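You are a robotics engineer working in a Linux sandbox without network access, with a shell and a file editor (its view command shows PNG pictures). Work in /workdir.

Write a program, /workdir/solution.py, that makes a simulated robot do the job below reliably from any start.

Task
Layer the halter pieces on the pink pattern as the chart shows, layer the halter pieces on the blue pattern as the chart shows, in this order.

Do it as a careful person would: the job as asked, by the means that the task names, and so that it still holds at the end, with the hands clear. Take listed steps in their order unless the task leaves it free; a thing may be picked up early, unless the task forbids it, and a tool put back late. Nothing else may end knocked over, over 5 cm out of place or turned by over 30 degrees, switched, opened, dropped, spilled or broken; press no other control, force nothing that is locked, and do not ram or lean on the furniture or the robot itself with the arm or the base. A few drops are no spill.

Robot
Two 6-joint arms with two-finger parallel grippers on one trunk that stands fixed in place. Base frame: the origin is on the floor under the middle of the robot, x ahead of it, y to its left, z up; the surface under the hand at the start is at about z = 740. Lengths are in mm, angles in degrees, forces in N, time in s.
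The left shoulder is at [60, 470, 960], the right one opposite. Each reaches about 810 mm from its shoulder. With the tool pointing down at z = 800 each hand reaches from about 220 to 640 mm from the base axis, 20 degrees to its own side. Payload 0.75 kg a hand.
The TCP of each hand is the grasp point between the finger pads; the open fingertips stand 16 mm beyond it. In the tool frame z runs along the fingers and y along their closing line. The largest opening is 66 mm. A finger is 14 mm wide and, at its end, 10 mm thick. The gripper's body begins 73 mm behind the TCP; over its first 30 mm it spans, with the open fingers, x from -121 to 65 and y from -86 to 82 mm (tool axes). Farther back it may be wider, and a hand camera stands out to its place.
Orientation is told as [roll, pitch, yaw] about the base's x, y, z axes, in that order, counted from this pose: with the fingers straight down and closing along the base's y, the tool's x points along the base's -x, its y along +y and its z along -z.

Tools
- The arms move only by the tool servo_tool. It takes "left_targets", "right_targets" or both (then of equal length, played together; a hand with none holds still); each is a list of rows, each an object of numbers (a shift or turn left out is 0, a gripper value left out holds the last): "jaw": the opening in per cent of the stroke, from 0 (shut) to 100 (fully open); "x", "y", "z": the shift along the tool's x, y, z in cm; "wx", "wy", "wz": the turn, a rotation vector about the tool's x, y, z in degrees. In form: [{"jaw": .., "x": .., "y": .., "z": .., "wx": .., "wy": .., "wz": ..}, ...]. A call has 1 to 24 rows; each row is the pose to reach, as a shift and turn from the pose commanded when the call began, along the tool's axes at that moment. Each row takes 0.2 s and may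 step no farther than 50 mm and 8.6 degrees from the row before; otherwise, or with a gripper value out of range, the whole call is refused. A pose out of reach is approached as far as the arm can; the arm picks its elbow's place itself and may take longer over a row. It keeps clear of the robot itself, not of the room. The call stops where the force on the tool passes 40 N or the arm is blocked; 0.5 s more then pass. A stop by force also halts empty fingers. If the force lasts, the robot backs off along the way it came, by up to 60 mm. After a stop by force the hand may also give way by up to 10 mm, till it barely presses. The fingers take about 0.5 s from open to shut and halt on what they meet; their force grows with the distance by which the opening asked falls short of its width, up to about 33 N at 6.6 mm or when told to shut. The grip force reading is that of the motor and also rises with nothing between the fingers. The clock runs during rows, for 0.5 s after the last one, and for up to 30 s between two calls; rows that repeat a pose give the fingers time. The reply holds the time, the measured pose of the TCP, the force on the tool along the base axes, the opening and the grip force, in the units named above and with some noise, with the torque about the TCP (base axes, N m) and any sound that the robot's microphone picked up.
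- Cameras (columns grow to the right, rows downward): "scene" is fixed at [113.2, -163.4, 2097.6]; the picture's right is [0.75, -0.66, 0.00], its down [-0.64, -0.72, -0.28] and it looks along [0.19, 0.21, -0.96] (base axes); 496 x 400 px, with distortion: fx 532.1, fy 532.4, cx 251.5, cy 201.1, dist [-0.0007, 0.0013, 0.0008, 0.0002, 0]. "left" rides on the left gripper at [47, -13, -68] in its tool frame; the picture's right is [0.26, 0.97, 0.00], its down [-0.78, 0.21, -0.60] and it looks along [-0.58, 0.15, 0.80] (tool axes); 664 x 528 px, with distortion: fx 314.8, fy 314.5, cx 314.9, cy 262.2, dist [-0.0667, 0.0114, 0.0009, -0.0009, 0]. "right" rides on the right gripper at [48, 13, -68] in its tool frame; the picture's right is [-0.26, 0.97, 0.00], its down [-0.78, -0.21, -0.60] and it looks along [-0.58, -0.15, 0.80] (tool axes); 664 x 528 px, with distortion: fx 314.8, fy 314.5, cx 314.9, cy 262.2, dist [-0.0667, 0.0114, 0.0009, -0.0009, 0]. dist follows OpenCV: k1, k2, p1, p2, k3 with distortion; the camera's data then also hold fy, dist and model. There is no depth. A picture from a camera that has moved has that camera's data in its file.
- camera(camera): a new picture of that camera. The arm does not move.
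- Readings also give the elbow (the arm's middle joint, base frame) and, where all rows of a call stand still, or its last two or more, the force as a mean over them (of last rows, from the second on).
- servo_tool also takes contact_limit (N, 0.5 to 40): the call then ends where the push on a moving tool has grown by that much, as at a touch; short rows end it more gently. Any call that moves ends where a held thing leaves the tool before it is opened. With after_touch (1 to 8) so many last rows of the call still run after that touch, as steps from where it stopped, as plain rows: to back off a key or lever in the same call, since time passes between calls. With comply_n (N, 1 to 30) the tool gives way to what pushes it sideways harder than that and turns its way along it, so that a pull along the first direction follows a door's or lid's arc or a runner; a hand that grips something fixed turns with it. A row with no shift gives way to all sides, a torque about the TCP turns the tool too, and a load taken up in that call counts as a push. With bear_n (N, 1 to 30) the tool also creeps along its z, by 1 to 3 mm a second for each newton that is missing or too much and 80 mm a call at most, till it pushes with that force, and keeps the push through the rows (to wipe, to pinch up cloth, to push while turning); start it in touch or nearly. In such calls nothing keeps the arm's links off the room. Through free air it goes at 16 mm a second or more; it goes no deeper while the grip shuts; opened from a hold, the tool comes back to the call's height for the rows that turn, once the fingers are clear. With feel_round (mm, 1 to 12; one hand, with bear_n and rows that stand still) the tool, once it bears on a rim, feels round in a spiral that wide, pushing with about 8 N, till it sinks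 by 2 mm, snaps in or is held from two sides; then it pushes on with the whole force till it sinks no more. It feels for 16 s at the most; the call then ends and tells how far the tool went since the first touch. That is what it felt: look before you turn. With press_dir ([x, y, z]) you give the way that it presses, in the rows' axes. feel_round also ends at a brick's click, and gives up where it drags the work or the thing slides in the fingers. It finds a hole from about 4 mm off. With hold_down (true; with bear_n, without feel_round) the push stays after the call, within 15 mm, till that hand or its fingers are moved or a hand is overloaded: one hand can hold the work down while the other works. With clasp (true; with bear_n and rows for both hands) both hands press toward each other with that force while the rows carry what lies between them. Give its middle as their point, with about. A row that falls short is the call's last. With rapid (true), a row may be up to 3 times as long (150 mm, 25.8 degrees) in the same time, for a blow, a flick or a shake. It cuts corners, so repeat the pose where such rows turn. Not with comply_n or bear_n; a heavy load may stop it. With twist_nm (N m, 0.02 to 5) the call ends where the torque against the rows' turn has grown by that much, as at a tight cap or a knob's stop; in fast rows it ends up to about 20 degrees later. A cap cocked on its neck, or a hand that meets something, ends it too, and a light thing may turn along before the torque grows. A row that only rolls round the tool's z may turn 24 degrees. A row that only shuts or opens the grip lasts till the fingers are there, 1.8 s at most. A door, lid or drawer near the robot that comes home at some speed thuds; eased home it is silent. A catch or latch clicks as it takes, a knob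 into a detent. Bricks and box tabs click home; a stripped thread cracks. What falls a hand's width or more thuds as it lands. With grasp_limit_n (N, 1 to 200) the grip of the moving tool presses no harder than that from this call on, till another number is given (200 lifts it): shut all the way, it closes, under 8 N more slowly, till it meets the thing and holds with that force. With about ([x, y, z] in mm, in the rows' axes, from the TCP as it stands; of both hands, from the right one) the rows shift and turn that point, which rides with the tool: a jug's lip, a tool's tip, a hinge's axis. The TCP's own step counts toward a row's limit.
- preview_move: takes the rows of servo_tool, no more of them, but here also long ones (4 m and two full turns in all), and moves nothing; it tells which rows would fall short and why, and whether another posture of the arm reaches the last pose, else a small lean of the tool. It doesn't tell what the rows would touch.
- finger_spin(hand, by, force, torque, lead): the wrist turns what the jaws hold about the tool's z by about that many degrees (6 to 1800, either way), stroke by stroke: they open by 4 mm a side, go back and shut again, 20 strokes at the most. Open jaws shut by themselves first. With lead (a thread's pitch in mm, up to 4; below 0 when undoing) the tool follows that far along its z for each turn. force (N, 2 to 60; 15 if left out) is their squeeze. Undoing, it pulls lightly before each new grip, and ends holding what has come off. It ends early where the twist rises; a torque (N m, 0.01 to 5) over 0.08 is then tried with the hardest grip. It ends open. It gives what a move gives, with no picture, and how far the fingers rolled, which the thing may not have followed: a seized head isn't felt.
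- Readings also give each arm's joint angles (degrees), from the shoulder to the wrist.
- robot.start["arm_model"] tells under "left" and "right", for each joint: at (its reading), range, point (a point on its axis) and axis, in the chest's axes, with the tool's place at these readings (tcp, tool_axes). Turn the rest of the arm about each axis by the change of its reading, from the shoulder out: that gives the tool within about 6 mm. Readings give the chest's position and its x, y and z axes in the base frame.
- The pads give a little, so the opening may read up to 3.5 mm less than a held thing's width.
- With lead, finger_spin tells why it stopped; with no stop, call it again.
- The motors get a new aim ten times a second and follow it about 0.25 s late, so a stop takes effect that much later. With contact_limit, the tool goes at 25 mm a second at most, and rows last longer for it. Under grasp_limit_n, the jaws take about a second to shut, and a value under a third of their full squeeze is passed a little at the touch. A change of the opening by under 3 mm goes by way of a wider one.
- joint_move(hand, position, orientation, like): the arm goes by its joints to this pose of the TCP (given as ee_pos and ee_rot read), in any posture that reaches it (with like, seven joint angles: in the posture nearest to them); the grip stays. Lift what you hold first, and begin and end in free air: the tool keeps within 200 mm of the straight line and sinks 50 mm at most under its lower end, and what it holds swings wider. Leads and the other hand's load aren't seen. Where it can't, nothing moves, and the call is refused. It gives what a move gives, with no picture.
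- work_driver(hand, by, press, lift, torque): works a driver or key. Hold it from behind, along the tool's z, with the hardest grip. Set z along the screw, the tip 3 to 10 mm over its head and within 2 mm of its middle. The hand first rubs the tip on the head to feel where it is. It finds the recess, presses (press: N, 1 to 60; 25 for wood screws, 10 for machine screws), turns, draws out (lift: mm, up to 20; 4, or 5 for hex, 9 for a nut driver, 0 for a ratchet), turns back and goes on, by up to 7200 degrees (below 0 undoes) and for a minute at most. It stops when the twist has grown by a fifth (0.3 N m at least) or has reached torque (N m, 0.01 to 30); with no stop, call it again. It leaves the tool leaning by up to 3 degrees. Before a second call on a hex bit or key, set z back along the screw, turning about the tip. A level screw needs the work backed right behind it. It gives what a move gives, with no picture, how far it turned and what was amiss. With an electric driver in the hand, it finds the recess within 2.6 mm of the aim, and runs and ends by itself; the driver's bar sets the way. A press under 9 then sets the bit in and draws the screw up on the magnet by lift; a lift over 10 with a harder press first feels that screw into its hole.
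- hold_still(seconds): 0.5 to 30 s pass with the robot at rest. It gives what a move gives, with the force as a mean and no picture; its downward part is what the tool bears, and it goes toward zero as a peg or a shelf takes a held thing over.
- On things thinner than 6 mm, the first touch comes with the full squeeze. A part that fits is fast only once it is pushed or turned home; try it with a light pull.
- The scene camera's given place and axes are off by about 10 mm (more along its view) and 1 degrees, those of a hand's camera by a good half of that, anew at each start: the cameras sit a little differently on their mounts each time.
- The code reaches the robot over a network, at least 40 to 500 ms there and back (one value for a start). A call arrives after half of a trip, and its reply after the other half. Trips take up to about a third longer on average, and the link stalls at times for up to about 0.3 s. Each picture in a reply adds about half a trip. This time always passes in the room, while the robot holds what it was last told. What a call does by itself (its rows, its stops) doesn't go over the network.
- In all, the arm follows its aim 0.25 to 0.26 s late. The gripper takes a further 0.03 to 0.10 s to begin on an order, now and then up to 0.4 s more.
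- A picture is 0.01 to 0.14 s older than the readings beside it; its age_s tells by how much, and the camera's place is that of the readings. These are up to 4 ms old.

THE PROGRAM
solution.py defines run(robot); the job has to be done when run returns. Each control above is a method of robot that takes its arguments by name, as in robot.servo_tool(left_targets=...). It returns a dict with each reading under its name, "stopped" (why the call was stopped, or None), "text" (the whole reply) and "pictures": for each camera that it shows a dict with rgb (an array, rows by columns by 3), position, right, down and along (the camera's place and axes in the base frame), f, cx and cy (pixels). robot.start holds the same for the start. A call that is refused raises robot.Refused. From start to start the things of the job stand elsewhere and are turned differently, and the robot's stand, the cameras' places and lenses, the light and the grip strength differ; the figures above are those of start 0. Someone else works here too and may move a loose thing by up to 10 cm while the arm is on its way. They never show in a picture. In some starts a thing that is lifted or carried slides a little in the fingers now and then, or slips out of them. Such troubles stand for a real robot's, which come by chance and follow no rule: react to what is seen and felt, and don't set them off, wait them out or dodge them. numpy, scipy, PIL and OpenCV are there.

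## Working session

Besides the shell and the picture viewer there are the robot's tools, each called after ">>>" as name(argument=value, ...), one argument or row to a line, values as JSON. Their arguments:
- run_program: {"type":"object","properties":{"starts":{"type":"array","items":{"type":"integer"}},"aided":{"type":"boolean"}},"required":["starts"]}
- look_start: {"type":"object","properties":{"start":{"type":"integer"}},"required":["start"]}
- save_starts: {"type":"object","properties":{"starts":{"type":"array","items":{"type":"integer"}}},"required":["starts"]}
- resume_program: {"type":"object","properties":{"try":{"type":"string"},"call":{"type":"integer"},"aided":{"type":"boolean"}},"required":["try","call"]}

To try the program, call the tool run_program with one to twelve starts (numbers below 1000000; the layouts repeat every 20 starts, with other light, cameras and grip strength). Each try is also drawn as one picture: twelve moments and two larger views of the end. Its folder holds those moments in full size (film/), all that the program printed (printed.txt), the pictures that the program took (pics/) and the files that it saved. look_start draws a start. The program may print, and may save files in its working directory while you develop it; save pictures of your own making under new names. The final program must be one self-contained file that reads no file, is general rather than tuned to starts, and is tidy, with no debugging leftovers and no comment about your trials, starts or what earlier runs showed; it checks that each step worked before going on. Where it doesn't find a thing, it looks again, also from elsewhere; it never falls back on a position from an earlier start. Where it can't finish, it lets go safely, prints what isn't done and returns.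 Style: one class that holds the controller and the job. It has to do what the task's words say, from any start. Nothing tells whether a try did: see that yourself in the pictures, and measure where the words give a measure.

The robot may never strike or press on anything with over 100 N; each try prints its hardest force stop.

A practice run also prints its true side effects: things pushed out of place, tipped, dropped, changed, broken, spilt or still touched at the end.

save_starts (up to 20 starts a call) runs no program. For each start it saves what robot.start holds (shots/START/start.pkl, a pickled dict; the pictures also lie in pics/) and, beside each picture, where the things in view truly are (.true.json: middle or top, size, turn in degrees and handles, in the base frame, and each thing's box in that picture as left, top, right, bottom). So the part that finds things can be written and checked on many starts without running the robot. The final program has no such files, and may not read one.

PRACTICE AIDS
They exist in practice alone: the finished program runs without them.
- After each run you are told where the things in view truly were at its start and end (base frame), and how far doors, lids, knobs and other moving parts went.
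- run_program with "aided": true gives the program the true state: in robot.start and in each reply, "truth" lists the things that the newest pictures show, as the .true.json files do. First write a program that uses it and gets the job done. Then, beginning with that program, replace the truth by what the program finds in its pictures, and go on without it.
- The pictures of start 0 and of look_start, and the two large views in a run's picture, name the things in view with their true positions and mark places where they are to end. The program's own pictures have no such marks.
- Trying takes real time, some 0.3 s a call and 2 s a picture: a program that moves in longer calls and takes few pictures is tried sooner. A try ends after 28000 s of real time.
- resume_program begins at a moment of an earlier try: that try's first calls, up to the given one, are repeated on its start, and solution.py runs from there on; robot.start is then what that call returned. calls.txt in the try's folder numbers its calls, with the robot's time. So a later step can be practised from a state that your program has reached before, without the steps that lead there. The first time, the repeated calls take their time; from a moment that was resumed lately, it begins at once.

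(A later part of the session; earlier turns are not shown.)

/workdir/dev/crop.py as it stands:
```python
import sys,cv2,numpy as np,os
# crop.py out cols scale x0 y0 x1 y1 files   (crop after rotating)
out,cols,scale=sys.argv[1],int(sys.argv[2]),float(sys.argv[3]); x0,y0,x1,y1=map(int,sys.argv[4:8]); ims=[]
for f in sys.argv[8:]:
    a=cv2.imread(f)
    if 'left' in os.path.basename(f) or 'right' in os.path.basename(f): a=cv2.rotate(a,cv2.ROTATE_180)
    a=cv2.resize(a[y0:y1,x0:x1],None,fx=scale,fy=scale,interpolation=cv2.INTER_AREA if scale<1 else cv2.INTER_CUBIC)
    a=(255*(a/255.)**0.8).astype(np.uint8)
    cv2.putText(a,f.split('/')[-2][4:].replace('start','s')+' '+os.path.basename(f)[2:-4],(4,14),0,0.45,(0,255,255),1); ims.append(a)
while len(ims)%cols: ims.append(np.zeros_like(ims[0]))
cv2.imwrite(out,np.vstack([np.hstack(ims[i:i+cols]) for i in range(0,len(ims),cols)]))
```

```bash
cd /workdir && f=""; for s in 1 3 4 7; do d=runs/025_start$s; f="$f $(ls $d/x_*_start_*.png | head -1) $(ls $d/x_*_end_*.png | head -1) $(ls $d/x_*_low_*.png | head -1) $(ls $d/x_*_donegold_*.png | head -1)"; done; python dev/crop.py tmp/a.png 4 0.68 0 100 664 528 $f
```

```text
(no output)
```

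View /workdir/tmp/a.png

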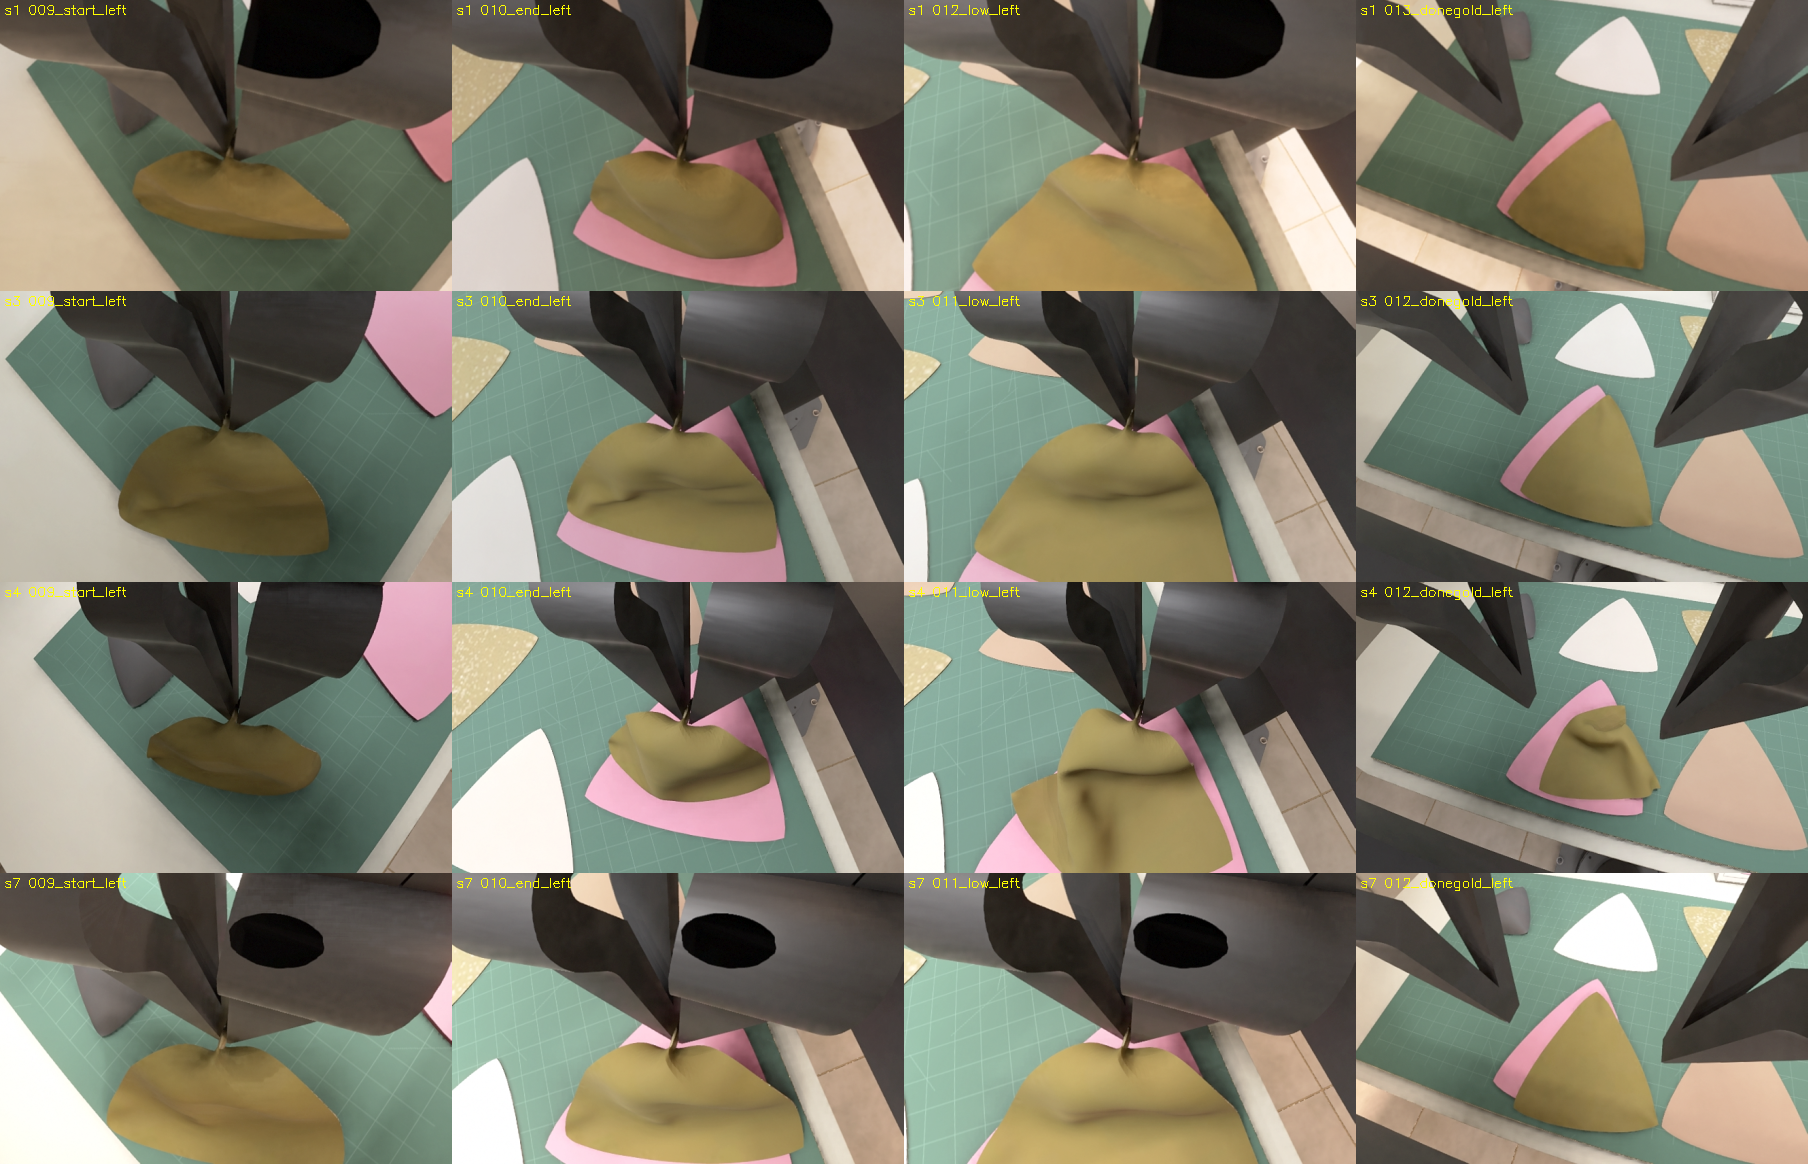

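```bash
cd /workdir && f=""; for s in 6 12; do d=runs/025_start$s; f="$f $(ls $d/x_*_start_*.png | head -1) $(ls $d/x_*_end_*.png | head -1) $(ls $d/x_*_low_*.png | head -1) $(ls $d/x_*_donegold_*.png | head -1)"; done; 
for p in "2 1" "7 2" "5 2" "3 1"; do set -- $p; d=runs/025_start$1; a=$(ls $d/x_*_flip_*.png | sed -n $2p); n=$(basename $a | cut -c3-5); m=$(printf %03d $((10#$n+1))); f="$f $a $(ls $d/x_${m}_*.png)"; done; python dev/crop.py tmp/a.png 4 0.68 0 100 664 528 $f
```

```text
(no output)
```

View /workdir/tmp/a.png

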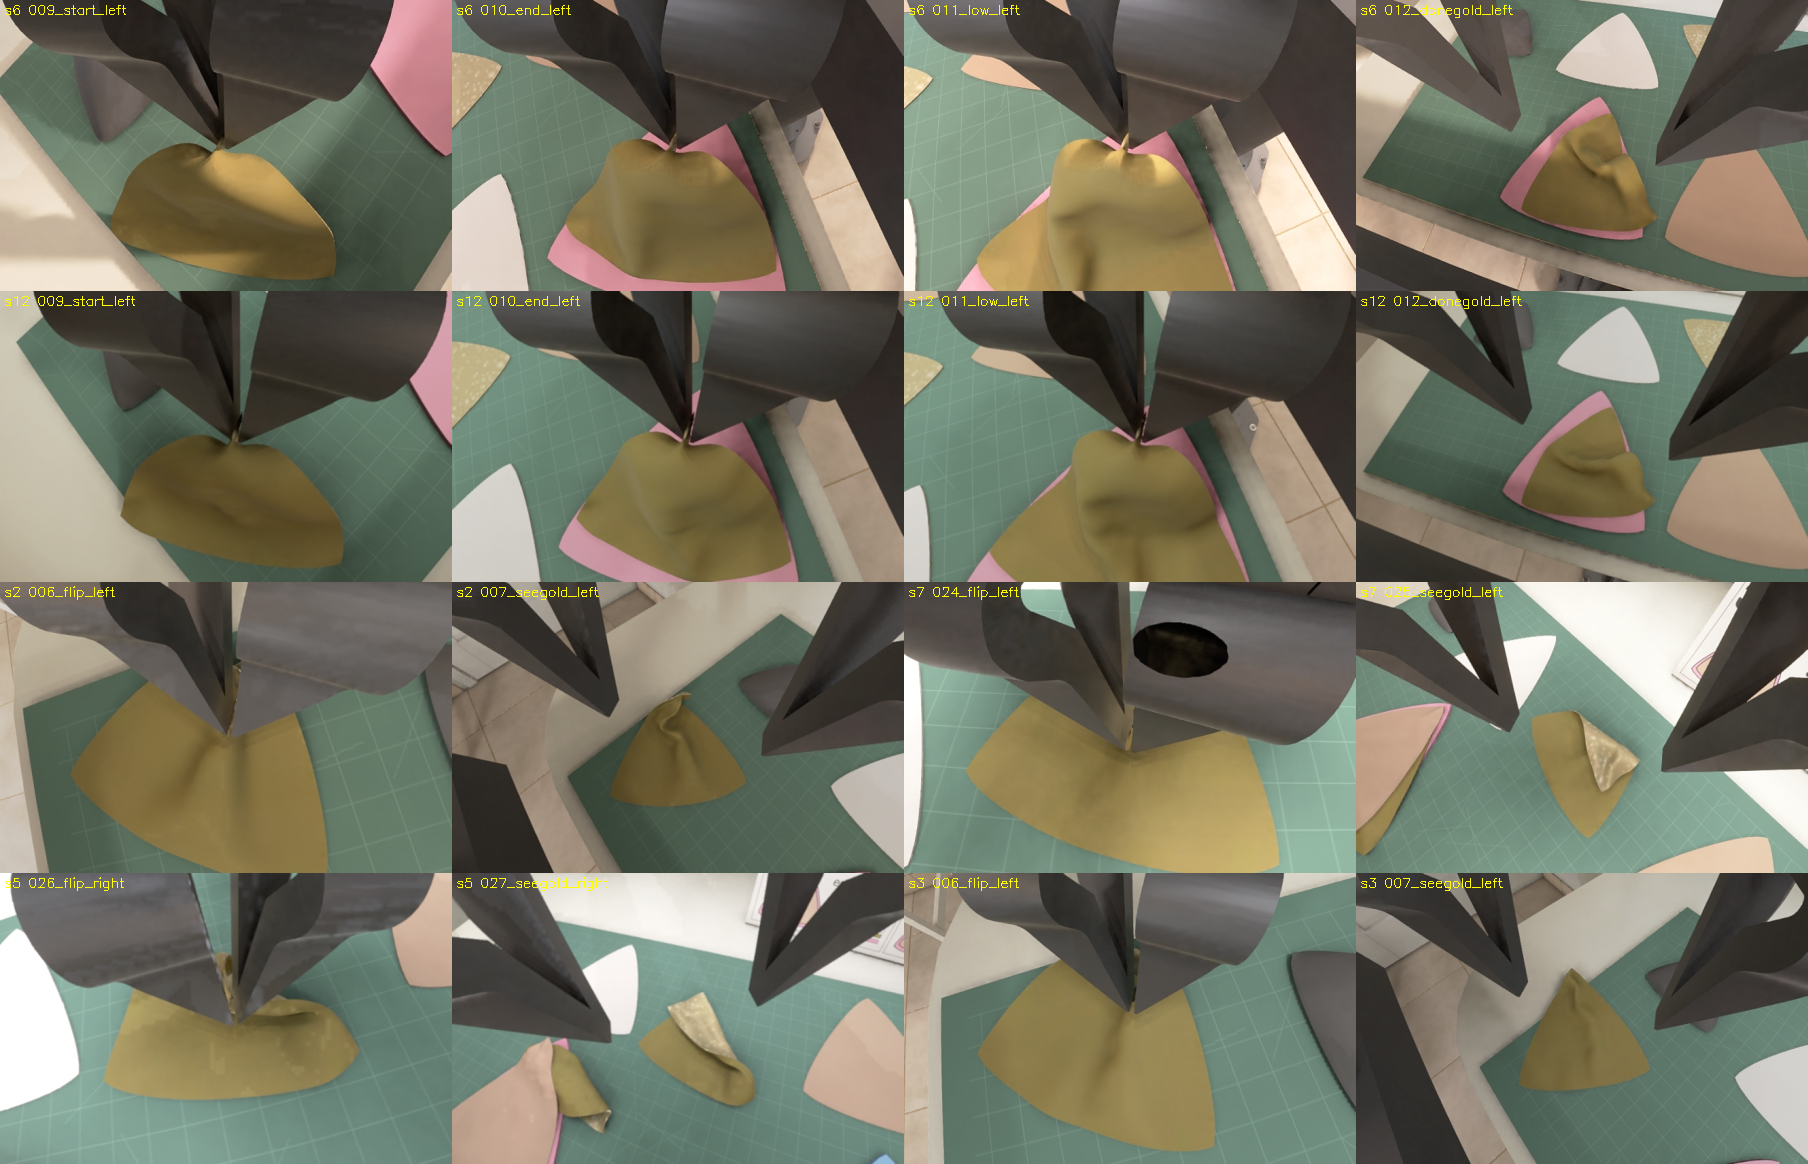

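```bash
cd /workdir && wc -c dev/e*.py | tr '\n' ' '; for r in 009 010 011 012 013 014 015 016 017 018 019 020 021 022; do d=$(ls -d runs/${r}_* | head -1); echo "$d: $(ls $d | grep '^x_.*png' | sed 's/x_[0-9]*_//; s/.png//' | awk '!s[$0]++' | tr '\n' ' ' | cut -c1-260)"; done
```

```text
 1094 dev/e1.py  5129 dev/e10.py  2391 dev/e11.py  1936 dev/e12.py  3126 dev/e13.py  8943 dev/e14.py  4454 dev/e15.py  3536 dev/e16.py  5070 dev/e17.py  1417 dev/e18.py  2042 dev/e19.py  2108 dev/e2.py  3770 dev/e20.py  2022 dev/e3.py  2236 dev/e4.py  2022 dev/e5.py  3675 dev/e6.py  2859 dev/e7.py  2035 dev/e8.py  2976 dev/e9.py 62841 total runs/009_start1: peel1_left peel2_left peeled_left 
runs/010_start1: gold0_left after_left gold1_left gold2_left gold3_left mesh0_right after_right lining0_right 
runs/011_start1: gold24shut_left goldhang_left golddown_left golddone_left mesh10shut_right meshhang_right meshdown_right meshdone_right lining16shut_right lininghang_right liningdown_right liningdone_right 
runs/012_start1: goldhang_left half0_left down0_left half25_left down25_left golddone_left 
runs/013_start1: cup_left 
runs/014_start1: cup_left cupland8_left cupshut_left cupup_left cuplow_left cupdown_left cupdone_left cup_right cupland20_right cupshut_right cupup_right cuplow_right cupdown_right cupdone_right 
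runs/015_start10: gold0_left gold1_left goldt15_left goldt30_left mesh0_left mesh1_left mesht15_left mesht30_left gold0_right gold1_right goldt15_right goldt30_right lining0_right lining1_right liningt15_right liningt30_right 
runs/016_start5: lifted_left up45_left up90_left up150_left slack0_left own_right slack1_left slack2_left slack3_left slack4_left slack5_left end_right drag0_left drag1_left drag2_left drag3_left drag4_left drag5_left 
runs/017_start10: hangU4_right endU4_right hangU5_right endU5_right hangU1_right endU1_right hangU6_right endU6_right hangU3_right endU3_right hangU8_right endU8_right hangU7_right endU7_right hangU2_right endU2_right hangF1_right endF1_right 
runs/018_start1: gold_left backmid_left backmid_scene over_left flipped_left goldinmid_left goldinmid_scene goldinend_left golddone_left mesh_left meshtomid_left meshtomid_scene meshtoend_left meshgate_left 
runs/019_start15: gold_left golda_right goldb_right goldc_right goldBend_left goldCend_left goldAend_left goldd_right golddone_left mesh_left mesha_right meshb_right meshc_right meshCend_left meshd_right meshdone_left lining_left lininga_right liningb_right liningc_right lining
runs/020_start3: gold_left golda_right goldb_right golds165_right golds100_right goldd_right golddone_left lining_left lininga_right liningb_right linings165_right linings100_right liningd_right liningdone_left gold_right golda_left goldb_left golds165_left golds100_left goldd
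runs/021_start0: pink_left blue_right gold_left Y2_scene Y2b_scene gold0_left gold0_right gold3_left gold3_right Y1_scene gold1_left gold1_right gold2_left gold2_right golddone_left mesh_left mesh0_left mesh0_right mesh1_left mesh1_right mesh2_left mesh2_right mesh3_left mesh3
runs/022_start0: seepink_left seeblue_right seegold_left back_right heldplain_right donegold_left 
```

```bash
cd /workdir && cat dev/e17.py | cut -c1-260; f=""; for s in 1 3 4; do d=runs/021_start$s; f="$f $(ls $d/x_*gold[0-3]_right.png | head -3) $(ls $d/x_*golddone*.png | head -1)"; done; python dev/crop.py tmp/a.png 4 0.68 0 50 664 478 $f
```

```text
def experiment(robot):
    import traceback
    s = X(Spy(robot)); rng = np.random.default_rng(int(robot.start['pictures']['left']['rgb'].sum()))
    home = lambda a: travel(s, a, np.r_[s.aimed(a)[0][:2], 930, a.turn], [330, 400*a.side, 930], rest=0)
    for n, pat in enumerate(('pink', 'blue')):
        arm = s.arms[HANDS[n]]; P = np.array(s.T(pat)['centre'][:2]); s.calib(arm, P + [60, 60*(1 - 2*n)]); s.move(arm, raised(P + [25, 0], 900), tool_axes(0)); arm.turn = np.zeros(3)
        arm.off = top(s, arm, pat, P, 753, pat)[:2] - P; print('off', arm.off); home(arm)
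    for n, pat in enumerate(('pink', 'blue')):
        P = np.array(s.T(pat)['centre'][:2]); floor = 753
        for name in ('gold', 'mesh', 'lining'):
            arm, eye = s.arms[HANDS[n]], s.arms[HANDS[1 - n]]; flip = name == 'gold'; near = np.array(s.T(name, n)['centre'][:2])
            if not list(pinch_pose(s, arm, near + [-85 if flip else 85, 0], 0.0)): arm, eye = eye, arm
            pp = np.r_[P + arm.off, 0]; y0 = pp[1]; h = arm.name
            try:
                pose = top(s, arm, name, near, 751, name); g, st = pinch(s, arm, pose, flip); u = U(pose[2]); yw, t0 = arm.turn[:2]
                travel(s, arm, *[np.r_[g - u*a, 750 + b, yw, t0*f] for a, b, f in ((15, 35, 1), (40, 85, .7), (60, 165, .3))], step=14, rest=0)
                for i, var in enumerate(rng.permutation(['Y1', 'Y2']) if flip else ['U']):
                    out = f'LAY {pat} {name} {h[0]} {var}'; W = lambda: f' {width(s, arm, name)}'
                    if i: travel(s, arm, [e[0] - 20, y0, 820, 0, D(20)], [e[0] - 30, y0, 915], step=14, rest=0)
                    if var == 'U':
                        travel(s, arm, [235, y0, 912], step=20, rest=0); travel(s, arm, [200, y0, 878], [100, y0, 878], step=10); out += W()
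                    elif var == 'Y1':
                        travel(s, arm, [215, y0, 912], step=20, rest=0); travel(s, arm, [180, y0, 890], [150, y0, 874], [15, y0, 874], step=10); out += W(); s.snap('scene', 'Y1')
                    else:
                        sd = arm.side; yi = y0 + 50*sd; Y = -sd*np.pi
                        travel(s, arm, [235, yi, 912, Y], step=20, rest=0); travel(s, arm, [200, yi, 878, Y], [70, yi, 878, Y], step=10); out += W(); s.snap('scene', 'Y2')
                        travel(s, arm, *[[105 - 60*np.cos(a), yi - sd*(25 + 60*np.sin(a) - 25*np.cos(a)), 874, Y + sd*a] for a in D(np.array([30, 60, 90, 120, 150, 180]))], step=10); out += W(); s.snap('scene', 'Y2b')
                    t1 = D(22) if flip else max(t0, D(-12)); xe = pp[0] + (1 if flip else 75 - st - 1); hz = 26 if flip else 9
                    travel(s, arm, [165, y0, 876], [205, y0, 850], step=10, rest=1); out += W()
                    travel(s, eye, [pp[0] - 74, y0 - 152*arm.side, 941, 0, 0, arm.side*D(35)], rest=1)
                    if flip: e = np.array([max(xe - 45, 235), y0, floor + hz + 5]); travel(s, arm, [222, y0, 810, 0, t1], np.r_[e, 0, t1], step=9)
                    else: e = np.array([xe - 45, y0, floor + hz]); travel(s, arm, [max(235, xe - 150), y0, 805], [xe - 85, y0, 780, 0, t1], np.r_[e, 0, t1], step=9)
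                    side = rng.choice([-12, 0, 12])
                    for k, (rem, dy) in enumerate(((None, 0), (25, side), (10, 0), (0, 0))):
                        if flip and not i and k in (1, 2): continue
                        if k: e = np.array([xe - rem, y0 + dy, floor + hz - (0 if flip or rem else 4)]); travel(s, arm, np.r_[e, 0, t1], step=5, rest=2)
                        vs = [s.look(arm), s.look(eye)]; s.save(vs[0].picture, h, f'{name}{k}'); s.save(vs[1].picture, eye.name, f'{name}{k}')
                        pickle.dump(dict(views=[(v.picture, v.place, v.axes, v.on_grid) for v in vs], truth=s.robot.truth, tip=s.tip_pose(arm), P=P, offs=[arm.off, eye.off], floor=floor, name=name, st=st), open(f'w_{s.n-1:02d}_{pat}_{name}{i}{k}.pkl', 'wb'))
                    t = min((x for x in s.robot.truth if name in x['name']), key=lambda x: np.linalg.norm(np.array(x['centre'][:2]) - P)); q = np.array(t['corners'])
                    print(out, '| w', int(np.ptp(q[:, 1])), 'c', np.array(t['centre'][:2]) - P + [17, 0], 'dy', side, 'o', s.state[h + '_opening']); home(eye)
                s.grip(arm, [45]); travel(s, arm, np.r_[e + [25 if flip else 6, 0, 45], 0, t1], step=12, rest=0)
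                c = top(s, arm, name, P - [17, 0], floor + 1.4, name + 'done')
                print('RESULT', c[:2] - pp[:2], 'ang', round(np.degrees(wrap(c[2])), 1), s.fit, 'all', [(np.array(x['centre'][:2]) - P + [17, 0]).astype(int).tolist() for x in s.robot.truth if 'piece' in x['name'] and np.linalg.norm(np.array(x['centre'][:2]) -
            except Exception:
                print(traceback.format_exc()[-200:]); arm.aim = arm.q
                try: travel(s, arm, [260, s.aimed(arm)[0][1], 910, *arm.turn], [P[0] + 100, y0, 910]); s.grip(arm, [50]); home(eye)
                except Exception: print('lost'); return
            if arm.name != HANDS[n] or name == 'lining': home(arm)
            floor += 1.4
```

View /workdir/tmp/a.png

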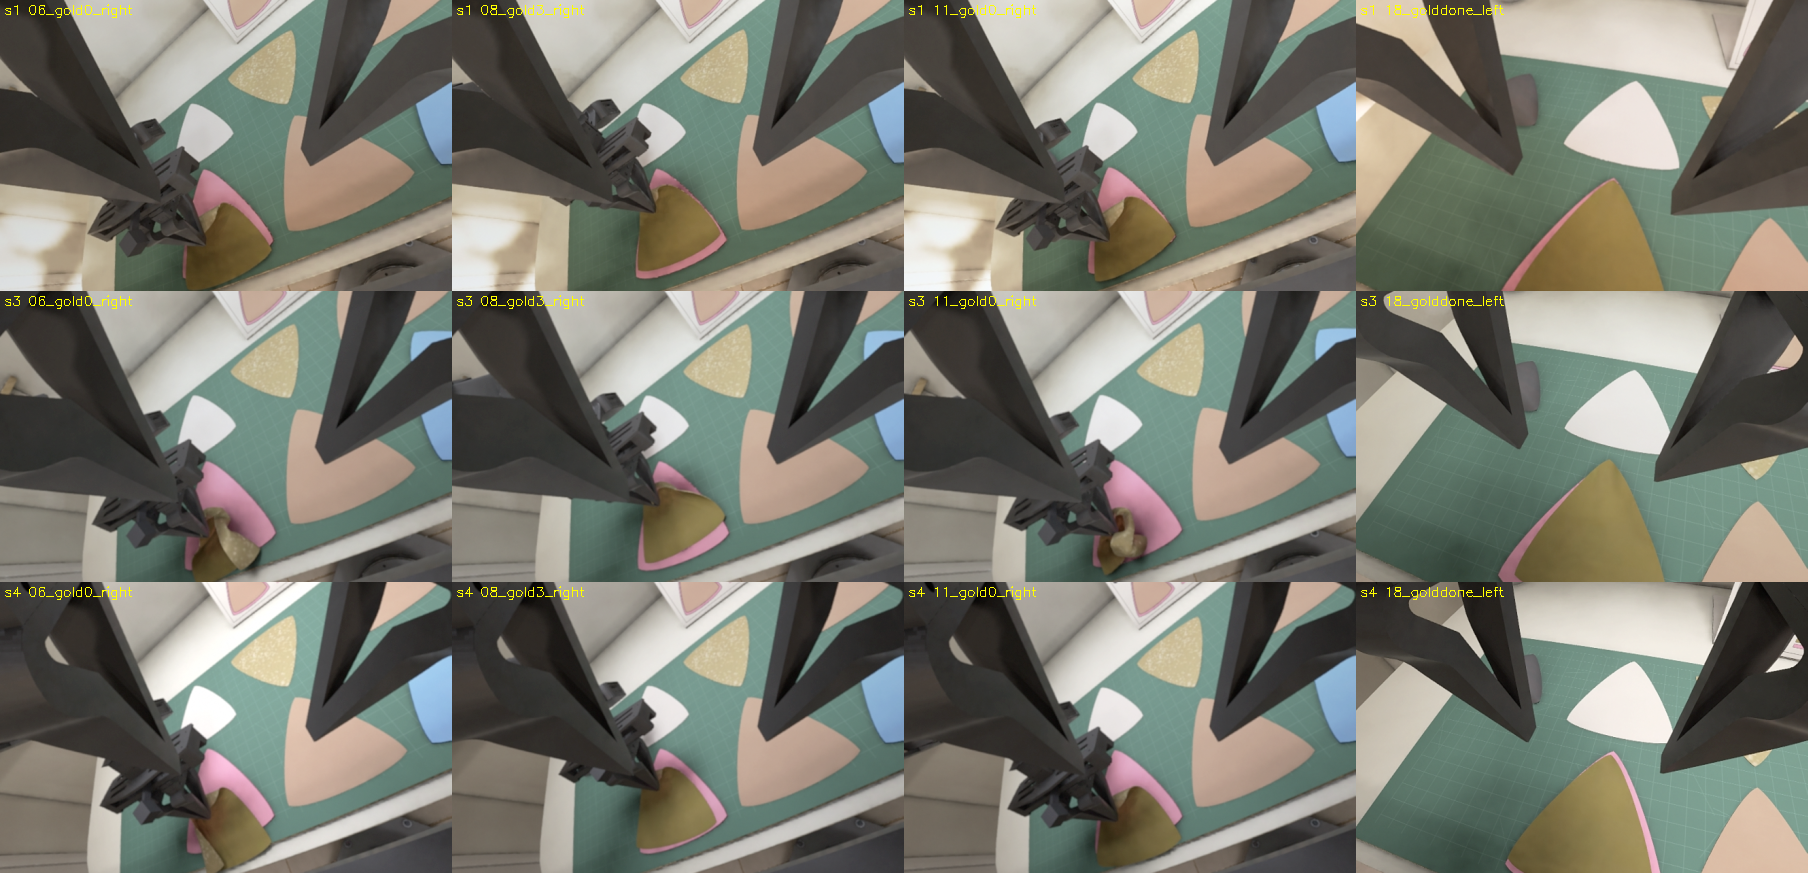

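```bash
cd /workdir && for r in 005_start2 006_start2 007_start2 008_start2 008_start7 009_start1 010_start1 011_start1; do echo "== $r: $(ls runs/$r | grep png | tr '\n' ' ' | cut -c1-200)"; head -c 700 runs/$r/printed.txt; done; cat dev/e4.py | cut -c1-220
```

```text
== 005_start2: film.png x_00_goldpressed_left.png x_01_goldpinched_left.png x_02_goldhang_right.png x_03_goldhang_left.png x_04_goldhalf_right.png x_05_golddown_right.png x_06_golddown_left.png x_07_goldopened_left.
cal        t=1.5 l tip [372.3 351.8 901.1] miss [ 0.3 -1.2  1.1] F [2.2, -1.2, 6.5] open 65.9 0.0 
tips 0.8695652173913043 [-1.1 -0.5  2.8]
cal True [-0.4  0.1 -0.4]
cal True [ 0.7  0.5 -0.4]
cal        t=13.4 r tip [ 370.8 -108.4  899.3] miss [-1.2 -1.4 -0.7] F [12.3, 13.8, -0.3] open 66.0 0.0 
tips 0.8586956521739131 [ 2.  -1.6 -4.4]
cal True [-0.8  0.3 -0.4]
cal True [-0.7 -0.2 -0.2]
obs        t=26.3 r tip [318.8  29.8 816.7] miss [ -3.2  -3.2 -13.3] F [-6.3, -6.5, 6.8] open 66.0 0.0 
pattern [312.4 290.1  -0. ] -0.0187933144646752 74
===== gold
piece [312.3 463.6] 180.02735320611393 106 101
above      t=35.6 l tip [250.  464.1 766.1] miss [-3.3  0.5  9.1] F [4.2, -0.6, 7.5] open 20.7 0.== 006_start2: film.png x_00_goldpressed_left.png x_01_goldpinched_left.png x_02_goldhang_right.png x_03_goldhang_left.png x_04_goldhalf_right.png x_05_golddown_right.png x_06_golddown_left.png x_07_goldopened_left.
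cal        t=2.2 l tip [372.2 353.2 898.3] miss [ 0.2  0.2 -1.7] F [2.8, -1.6, 6.6] open 65.9 0.0  [0.05, 0.23, -1.51, 0.69, -0.41, 0.37]
tips 0.8369565217391305 [-1.1 -0.5  2.8]
cal True [-0.4  0.6 -0.4]
cal True [ 0.6  0.6 -0.6]
cal        t=13.4 r tip [ 371.2 -105.3  899.8] miss [-0.8  1.7 -0.2] F [12.8, 15.0, -0.3] open 66.0 0.0  [-0.32, 0.08, -1.61, 0.87, -0.28, 0.71]
tips 0.8478260869565217 [ 2.  -1.6 -4.5]
cal True [-0.8  0.5 -0.3]
cal True [-0.6  0.  -0.1]
obs        t=26.4 r tip [322.4  34.4 831.9] miss [0.4 1.4 1.9] F [-5.3, -5.3, 5.8] open 66.0 0.1  [-0.23, 0.2, -1.56, 0.98, -0.48, 0.46]
pattern [312.4 290.5  -0. ] -0.012963520566845068 74
===== gold
piece [312.3 464. ] 180.019579== 007_start2: film.png x_00_goldpinched_left.png x_01_goldhang_right.png x_02_goldhang_left.png x_03_goldhalf_right.png x_04_golddown_right.png x_05_goldopened_left.png x_06_golddone_right.png x_07_golddone_left.pn
cal        t=2.2 l tip [372.2 353.2 898.3] miss [ 0.2  0.2 -1.7] F [2.8, -1.6, 6.6] open 65.9 0.0 
tips 0.8478260869565217 [-1.1 -0.5  2.8]
cal True [-0.4  0.6 -0.3]
cal True [ 0.6  0.6 -0.6]
obs        t=16.1 r tip [322.   93.6 830.2] miss [-0.   0.6  0.2] F [-4.0, -5.9, 5.8] open 66.0 0.1 
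pattern [312.4 290.4  -0. ] -0.025899050001733943 75
===== gold
-- test 30 8
piece [312.4 463.9] 180.0007115526475 116 107
above      t=25.7 l tip [261.9 462.5 757.4] miss [ 1.5 -1.5  0.4] F [6.1, 0.2, 7.2] open 30.2 0.1 
settled    t=29.7 l tip [260.9 463.5 757.1] miss [ 0.5 -0.4  0.1] F [12.1, -0.5, -7.9] open 30.2 0.0 
pressed    t=31.0 l tip [258.5 463.8 750.2] miss [-1.9 -0.1  1.2] F [-1.5, 0.4, 17.== 008_start2: film.png x_00_pinched_left.png x_01_hang_right.png x_02_hang_left.png x_03_half_right.png x_04_down_left.png x_05_done_left.png 
pattern [312.4 290.5  -0. ]
  piece [312.6 464. ] 180.0 (np.int64(92), np.int64(92)) top 750.0
== test 36 8
  pressed  t=29 l tip [264.  464.5 749.9] miss [0.5 0.5 0.9] Fz 16.3 open 36.0 0.1 
  pinched  t=35 l tip [264.6 464.2 749.8] miss [1.1 0.2 0.8] Fz 17.9 open 2.8 12.1 
   T pinched gold [319, 464, 751] [[360, 390, 750], [365, 535, 754], [254, 478, 750], [267, 440, 755]] 763.0
  hung     t=39 l tip [369.8 469.  890. ] miss [ 0.3  5.  -2. ] Fz -10.0 open 2.2 10.3 
   T hang gold [239, 285, 843] [[230, 257, 794], [264, 289, 788], [245, 335, 804], [183, 252, 806]] 907.0
   T half gold [279, 289, 783] [[242, 258, 795], [311, 311, 780], [279, 336, 754], [218, 288, 763]] 837.0
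  down     t=49== 008_start7: film.png x_00_pinched_left.png x_01_hang_right.png x_02_hang_left.png x_03_half_right.png x_04_down_left.png x_05_done_left.png x_06_missed_left.png x_07_missed_left.png x_08_missed_left.png 
pattern [311.9 289.5   0. ]
  piece [312.2 463. ] -180.0 (np.int64(90), np.int64(90)) top 750.0
== test 36 8
  pressed  t=28 l tip [267.1 462.9 750.2] miss [ 3.9 -0.   1.2] Fz 12.3 open 36.0 0.3 
  pinched  t=34 l tip [266.1 462.9 750.1] miss [ 3.  -0.   1.1] Fz 13.7 open 8.1 6.2 
   T pinched gold [322, 464, 750] [[362, 389, 750], [371, 534, 750], [272, 496, 752], [268, 440, 754]] 758.0
  hung     t=36 l tip [274.2 463.5 777.2] miss [0. 0. 0.] Fz 7.5 open 0.0 17.6 stopped in row 4 (left hand): the held thing left the tool; the comman
   T hang gold [318, 456, 750] [[356, 380, 750], [374, 510, 750], [352, 524, 750], [230, 463, 750]] 757.0
   T half gold [318, 456, 750] [[356, 380, 750], [374== 009_start1: film.png x_00_peel1_left.png x_01_peel2_left.png x_02_peeled_left.png 
Traceback (most recent call last):
  File "solution.py", line 566, in run
    r = take(Rr, 'gold', 1, 0, None, small())
  File "solution.py", line 533, in take
    pose, top = s.locate(arm, name, near - [30*(near[0] > 450), 0], 751)
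                ~~~~~~~~^^^^^^^^^^^^^^^^^^^^^^^^^^^^^^^^^^^^^^^^^^^^^^^^
  File "solution.py", line 485, in locate
    s.move(arm, raised(np.asarray(near) + turned([25, 0], yaw), 900), tool_axes(yaw, D(5)), jaw=STROKE, rest=2); v = s.look(arm)
== 011_start1: film.png x_00_gold24shut_left.png x_01_goldhang_left.png x_02_golddown_left.png x_03_golddone_left.png x_04_mesh10shut_right.png x_05_meshhang_right.png x_06_meshdown_right.png x_07_meshdone_right.png
def run(robot):
    s = X(robot); L, Rr = s.arms['left'], s.arms['right']
    pk = np.array(s.T('pink')['centre'][:2])
    s.calib(L, pk + [60, 60])
    s.move(Rr, [pk[0]+10, pk[1]-200, 830], tool_axes(D(85), D(-62)), rest=1); s.show(Rr, 'obs')
    s.move(L, [pk[0]+10, pk[1], 900], tool_axes(0, D(8)), rest=2); v = s.look(L)
    pat, miss = s.fit_outline(v, OUTLINE*PATTERN_SCALE, [*pk, 0], 753, spans=(20,10,5,2.5,1.5,1.5)); print('pattern', pat, np.degrees(pat[2]), (np.abs(miss)<1).sum()); off = pat[:2]-pk
    top = 753
    for name, k, ang, tests in (('gold', 0, np.pi, [(30, 8), (40, 8), (50, 10), (60, 15)]), ('mesh', 0, 0.0, [(30, 15), (40, 15), (50, 15), (60, 15)])):
        print('=====', name)
        c = np.array(s.T(name, k)['centre'][:2]) + off; pose = np.r_[c - turned(WEIGHT_CENTRE, ang), ang]
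        s.move(L, raised(placed(CORNERS[0], pose), 900), tool_axes(D(-90)))
        for w, tail in tests:
            print('-- test', w, tail)
            pose, g, u, R = s.pinch(L, pose, 0, D(-90), tail + w/2, w, name=name, press=2)
            st = s.path(L, [raised(g - u*10, 780)], R, rest=1); s.show(L, 'lifted')
            if s.state['left_opening'] > 0.7: break
        s.path(L, [raised(g - u*100, 880), raised(g - u*110, 915)], R, rest=1); s.show(L, 'hung')
        u2 = turned([1, 0], pat[2]); end = placed([75 - tail - w, 0], pat); far = placed([-75, 0], pat); length = 150 - tail - w
        s.path(L, [raised(far + u2*0, 915)], R, step=25, rest=3); s.show(L, 'over')
        s.snap('right', name+'hang', [name]); s.snap('left', name+'hang')
        s.path(L, [raised(far, top+length+3), raised(far + u2*length*0.5, top+length*0.7)], R, step=8, rest=1); s.show(L, 'half')
        s.snap('right', name+'half', [name])
        s.path(L, [raised(end - u2*15, top+25), raised(end, top+6)], R, step=8, rest=1); s.show(L, 'down')
        s.snap('right', name+'down', [name])
        s.follow(L, [s.aimed(L)]*5, jaw=[6, 12, 20, 35, 60], rest=1); s.show(L, 'opened')
        s.snap('left', name+'opened')
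        s.path(L, [raised(end, top+50), raised(pat[:2] + [10, 0], 900)], tool_axes(D(-90)), step=25, jaw=STROKE, rest=1)
        s.snap('right', name+'done', [name]); s.snap('left', name+'done')
        top += 2
```

```bash
cd /workdir && python dev/crop.py tmp/a.png 4 0.68 0 100 664 528 runs/005_start2/x_00* runs/005_start2/x_01* runs/005_start2/x_03* runs/005_start2/x_07* runs/008_start2/x_00* runs/008_start2/x_02* runs/008_start2/x_04* runs/008_start2/x_05* runs/008_start7/x_00* runs/008_start7/x_05* runs/008_start7/x_06* runs/008_start7/x_07*; cut -c1-200 runs/010_start1/printed.txt | head -24; cut -c1-150 runs/008_start7/printed.txt | grep -v " T " | head -30
```

```text
pattern [311.9 289.5   0. ]
  piece [312.2 463. ] -180.0 (np.int64(90), np.int64(90)) top 750.0
== test 36 8
  pressed  t=28 l tip [267.1 462.9 750.2] miss [ 3.9 -0.   1.2] Fz 12.3 open 36.0 0.3 
  pinched  t=34 l tip [266.1 462.9 750.1] miss [ 3.  -0.   1.1] Fz 13.7 open 8.1 6.2 
  hung     t=36 l tip [274.2 463.5 777.2] miss [0. 0. 0.] Fz 7.5 open 0.0 17.6 stopped in row 4 (left hand): the held thing left the tool; the comman
  down     t=46 l tip [342.  289.2 760.1] miss [-0.9 -0.3  0.1] Fz 5.0 open 0.0 18.1 
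  piece [329.  468.3] 57.7 (np.int64(64), np.int64(120)) top 757.0
== test 40 15
  pressed  t=60 l tip [350.8 501.4 753.8] miss [ 0.4 -0.7  0.8] Fz 6.4 open 39.9 0.1 
  pinched  t=62 l tip [350.  500.2 752.4] miss [-0.4 -1.9 -0.6] Fz 5.0 open 0.0 25.5 
  piece [329.1 468.2] 57.6 (np.int64(65), np.int64(120)) top 757.0
== test 36 0
  pressed  t=72 l tip [362.4 516.1 753.8] miss [ 2.8 -0.3  0.8] Fz 5.5 open 36.2 0.1 
  pinched  t=74 l tip [362.1 515.9 753.4] miss [ 2.5 -0.4  0.4] Fz 3.9 open 0.0 25.2 
  piece [328.8 468.6] 58.2 (np.int64(61), np.int64(120)) top 757.0
== test 45 8
  pressed  t=83 l tip [351.5 506.1 751.8] miss [-0.8 -0.3 -1.2] Fz 6.7 open 45.0 0.1 
  pinched  t=84 l tip [351.7 505.3 751.8] miss [-0.6 -1.1 -1.2] Fz 5.3 open 0.1 25.8 
  piece [299.  453.7] 174.5 (np.int64(61), np.int64(120)) top 757.0
```

View /workdir/tmp/a.png

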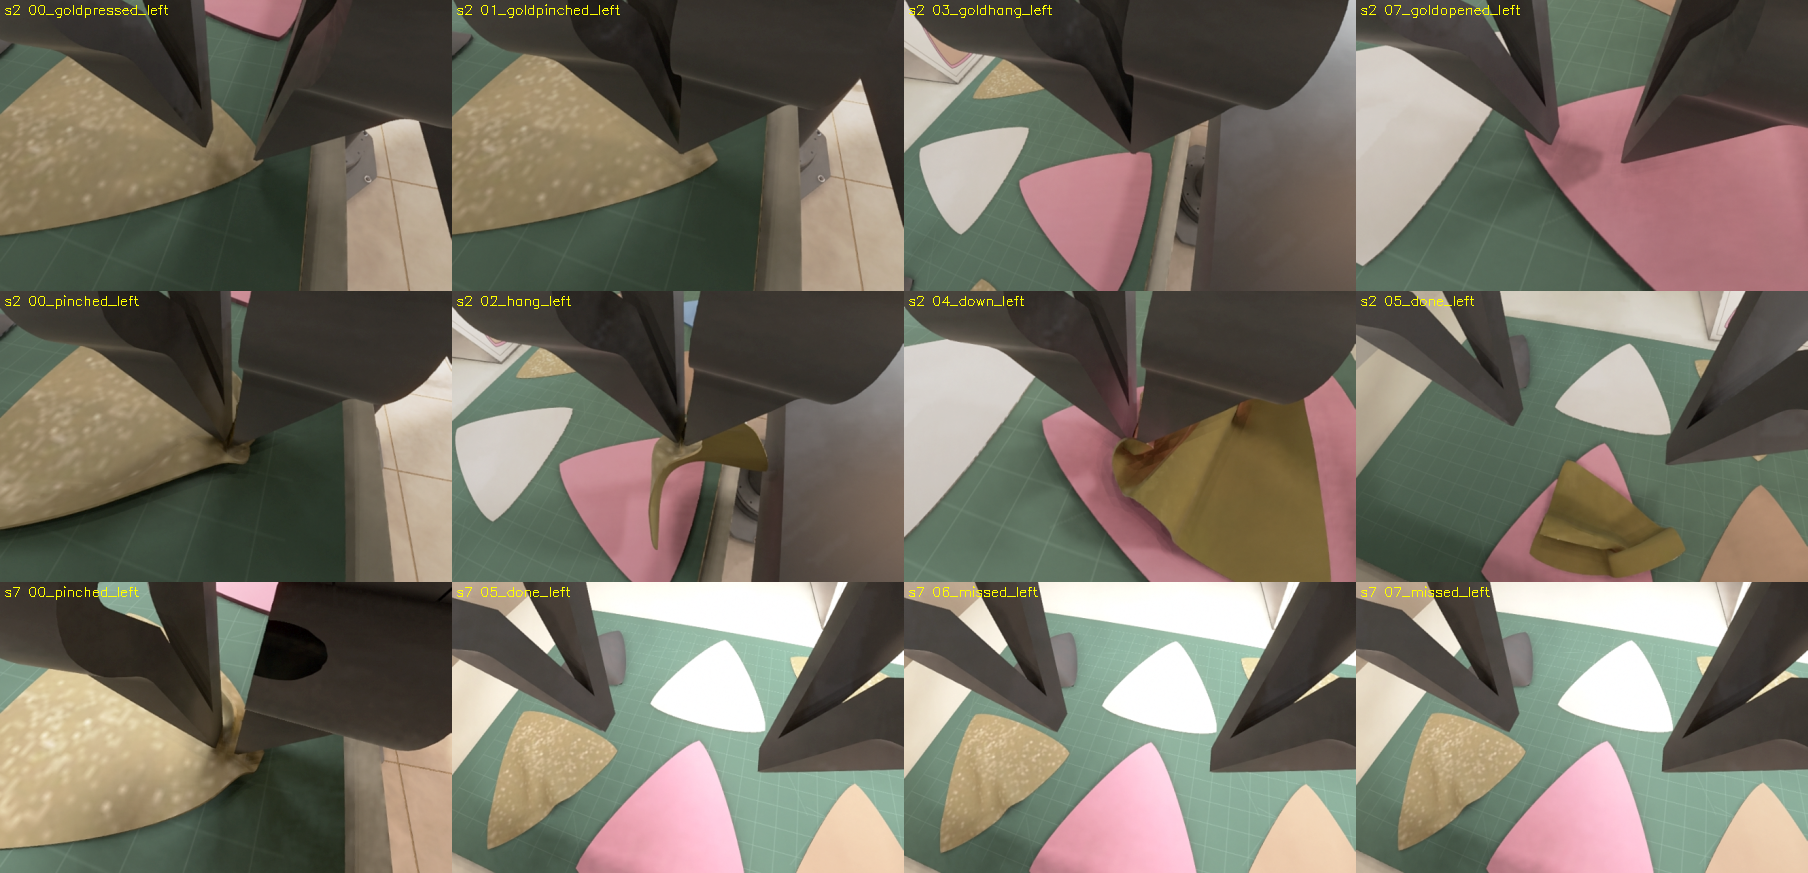

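```bash
cd /workdir && for s in 009_start3 010_start3 010_start4; do echo == $s; cut -c1-190 runs/$s/printed.txt | head -12; done; cat dev/e7.py | cut -c1-200 | head -32;  python dev/crop.py tmp/a.png 4 0.68 0 100 664 528 $(ls runs/010_start3/x_0[0-7]*.png) $(ls runs/010_start4/x_0[0-3]*.png)
```

```text
== 009_start3
Traceback (most recent call last):
  File "solution.py", line 566, in run
    r = take(Rr, 'gold', 1, 0, None, small())
  File "solution.py", line 533, in take
    pose, top = s.locate(arm, name, near - [30*(near[0] > 450), 0], 751)
                ~~~~~~~~^^^^^^^^^^^^^^^^^^^^^^^^^^^^^^^^^^^^^^^^^^^^^^^^
  File "solution.py", line 485, in locate
    s.move(arm, raised(np.asarray(near) + turned([25, 0], yaw), 900), tool_axes(yaw, D(5)), jaw=STROKE, rest=2); v = s.look(arm)
== 010_start3
== 010_start4
def experiment(robot):
    s = X(Spy(robot)); L, Rr = s.arms['left'], s.arms['right']
    rng = np.random.default_rng(int(robot.start['pictures']['left']['rgb'].sum()))
    pk = np.array(s.T('pink')['centre'][:2]); bl = np.array(s.T('blue')['centre'][:2])
    s.calib(L, pk + [60, 60]); s.calib(Rr, bl + [60, -60])
    def top(arm, name, near):
        s.snap(arm.name, 'after')
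        t = [x for x in s.robot.truth if name in x['name'] and np.linalg.norm(np.array(x['centre'][:2]) - near) < 80]
        return t[0]['top_z'] if t else 0
    for arm, name, k in ((L, 'gold', 0), (Rr, 'mesh', 1), (Rr, 'lining', 1), (Rr, 'lining', 0)):
        near = np.array(s.T(name, k)['centre'][:2]); R = tool_axes(-arm.side*D(90)); h = arm.name
        pose, tz = s.locate(arm, name, near - [30*(near[0] > 450), 0], 751)
        u = turned([1, 0], pose[2]); v = turned([0, 1], pose[2]); c = placed(CORNERS[0], pose)
        s.move(arm, raised(c - u*15 + v*40, 800), R, jaw=30, rest=0)
        mat = s.sink(arm, c - u*15 + v*40, R, 749, 740, 1)
        s.move(arm, raised(c - u*15 + v*40, 765), rest=0)
        cl = s.sink(arm, c - u*45, R, 749, 740, 1); print('LEVEL', name, round(mat, 1), round(cl - mat, 1))
        s.move(arm, raised(c - u*45, 780), rest=1)
        for n in range(4):
            w = int(rng.choice([28, 34, 40])); tail = int(rng.choice([-4, 6, 14])); hh = rng.choice([-1, 0.3, 0.8, 1.3]); to = rng.choice([0, 1.0])
            g = c - u*(tail + w/2)
            s.move(arm, raised(g, 780), R, jaw=w, rest=0)
            z = s.sink(arm, g, R, mat, mat + hh if hh > 0 else 740, 1 if hh > 0 else 2)
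            s.grip(arm, [to]); 
            if s.state[h+'_opening'] > 5: s.grip(arm, [to])
            o1 = s.state[h+'_opening']
            st = s.move(arm, raised(g - u*4, mat+22), step=6, rest=1); o2 = s.state[h+'_opening'], s.state[h+'_grasp_force']
            s.snap(h, f'{name}{n}'); t1 = [x['top_z'] for x in s.robot.truth if name in x['name'] and np.linalg.norm(np.array(x['centre'][:2]) - near) < 80]
            s.move(arm, raised(g, mat+6), step=6, rest=0); s.grip(arm, [45]); s.move(arm, raised(g, mat+45), step=10, rest=1)
            t2 = top(arm, name, near)
            print('TEST', name, 'w', w, 'tail', tail, 'h', hh, round(z - mat, 1), 'to', to, '|', o1, o2, 'up', t1, 'after', t2, 'STOP' if st else '')
            if t2 > 753: break
```

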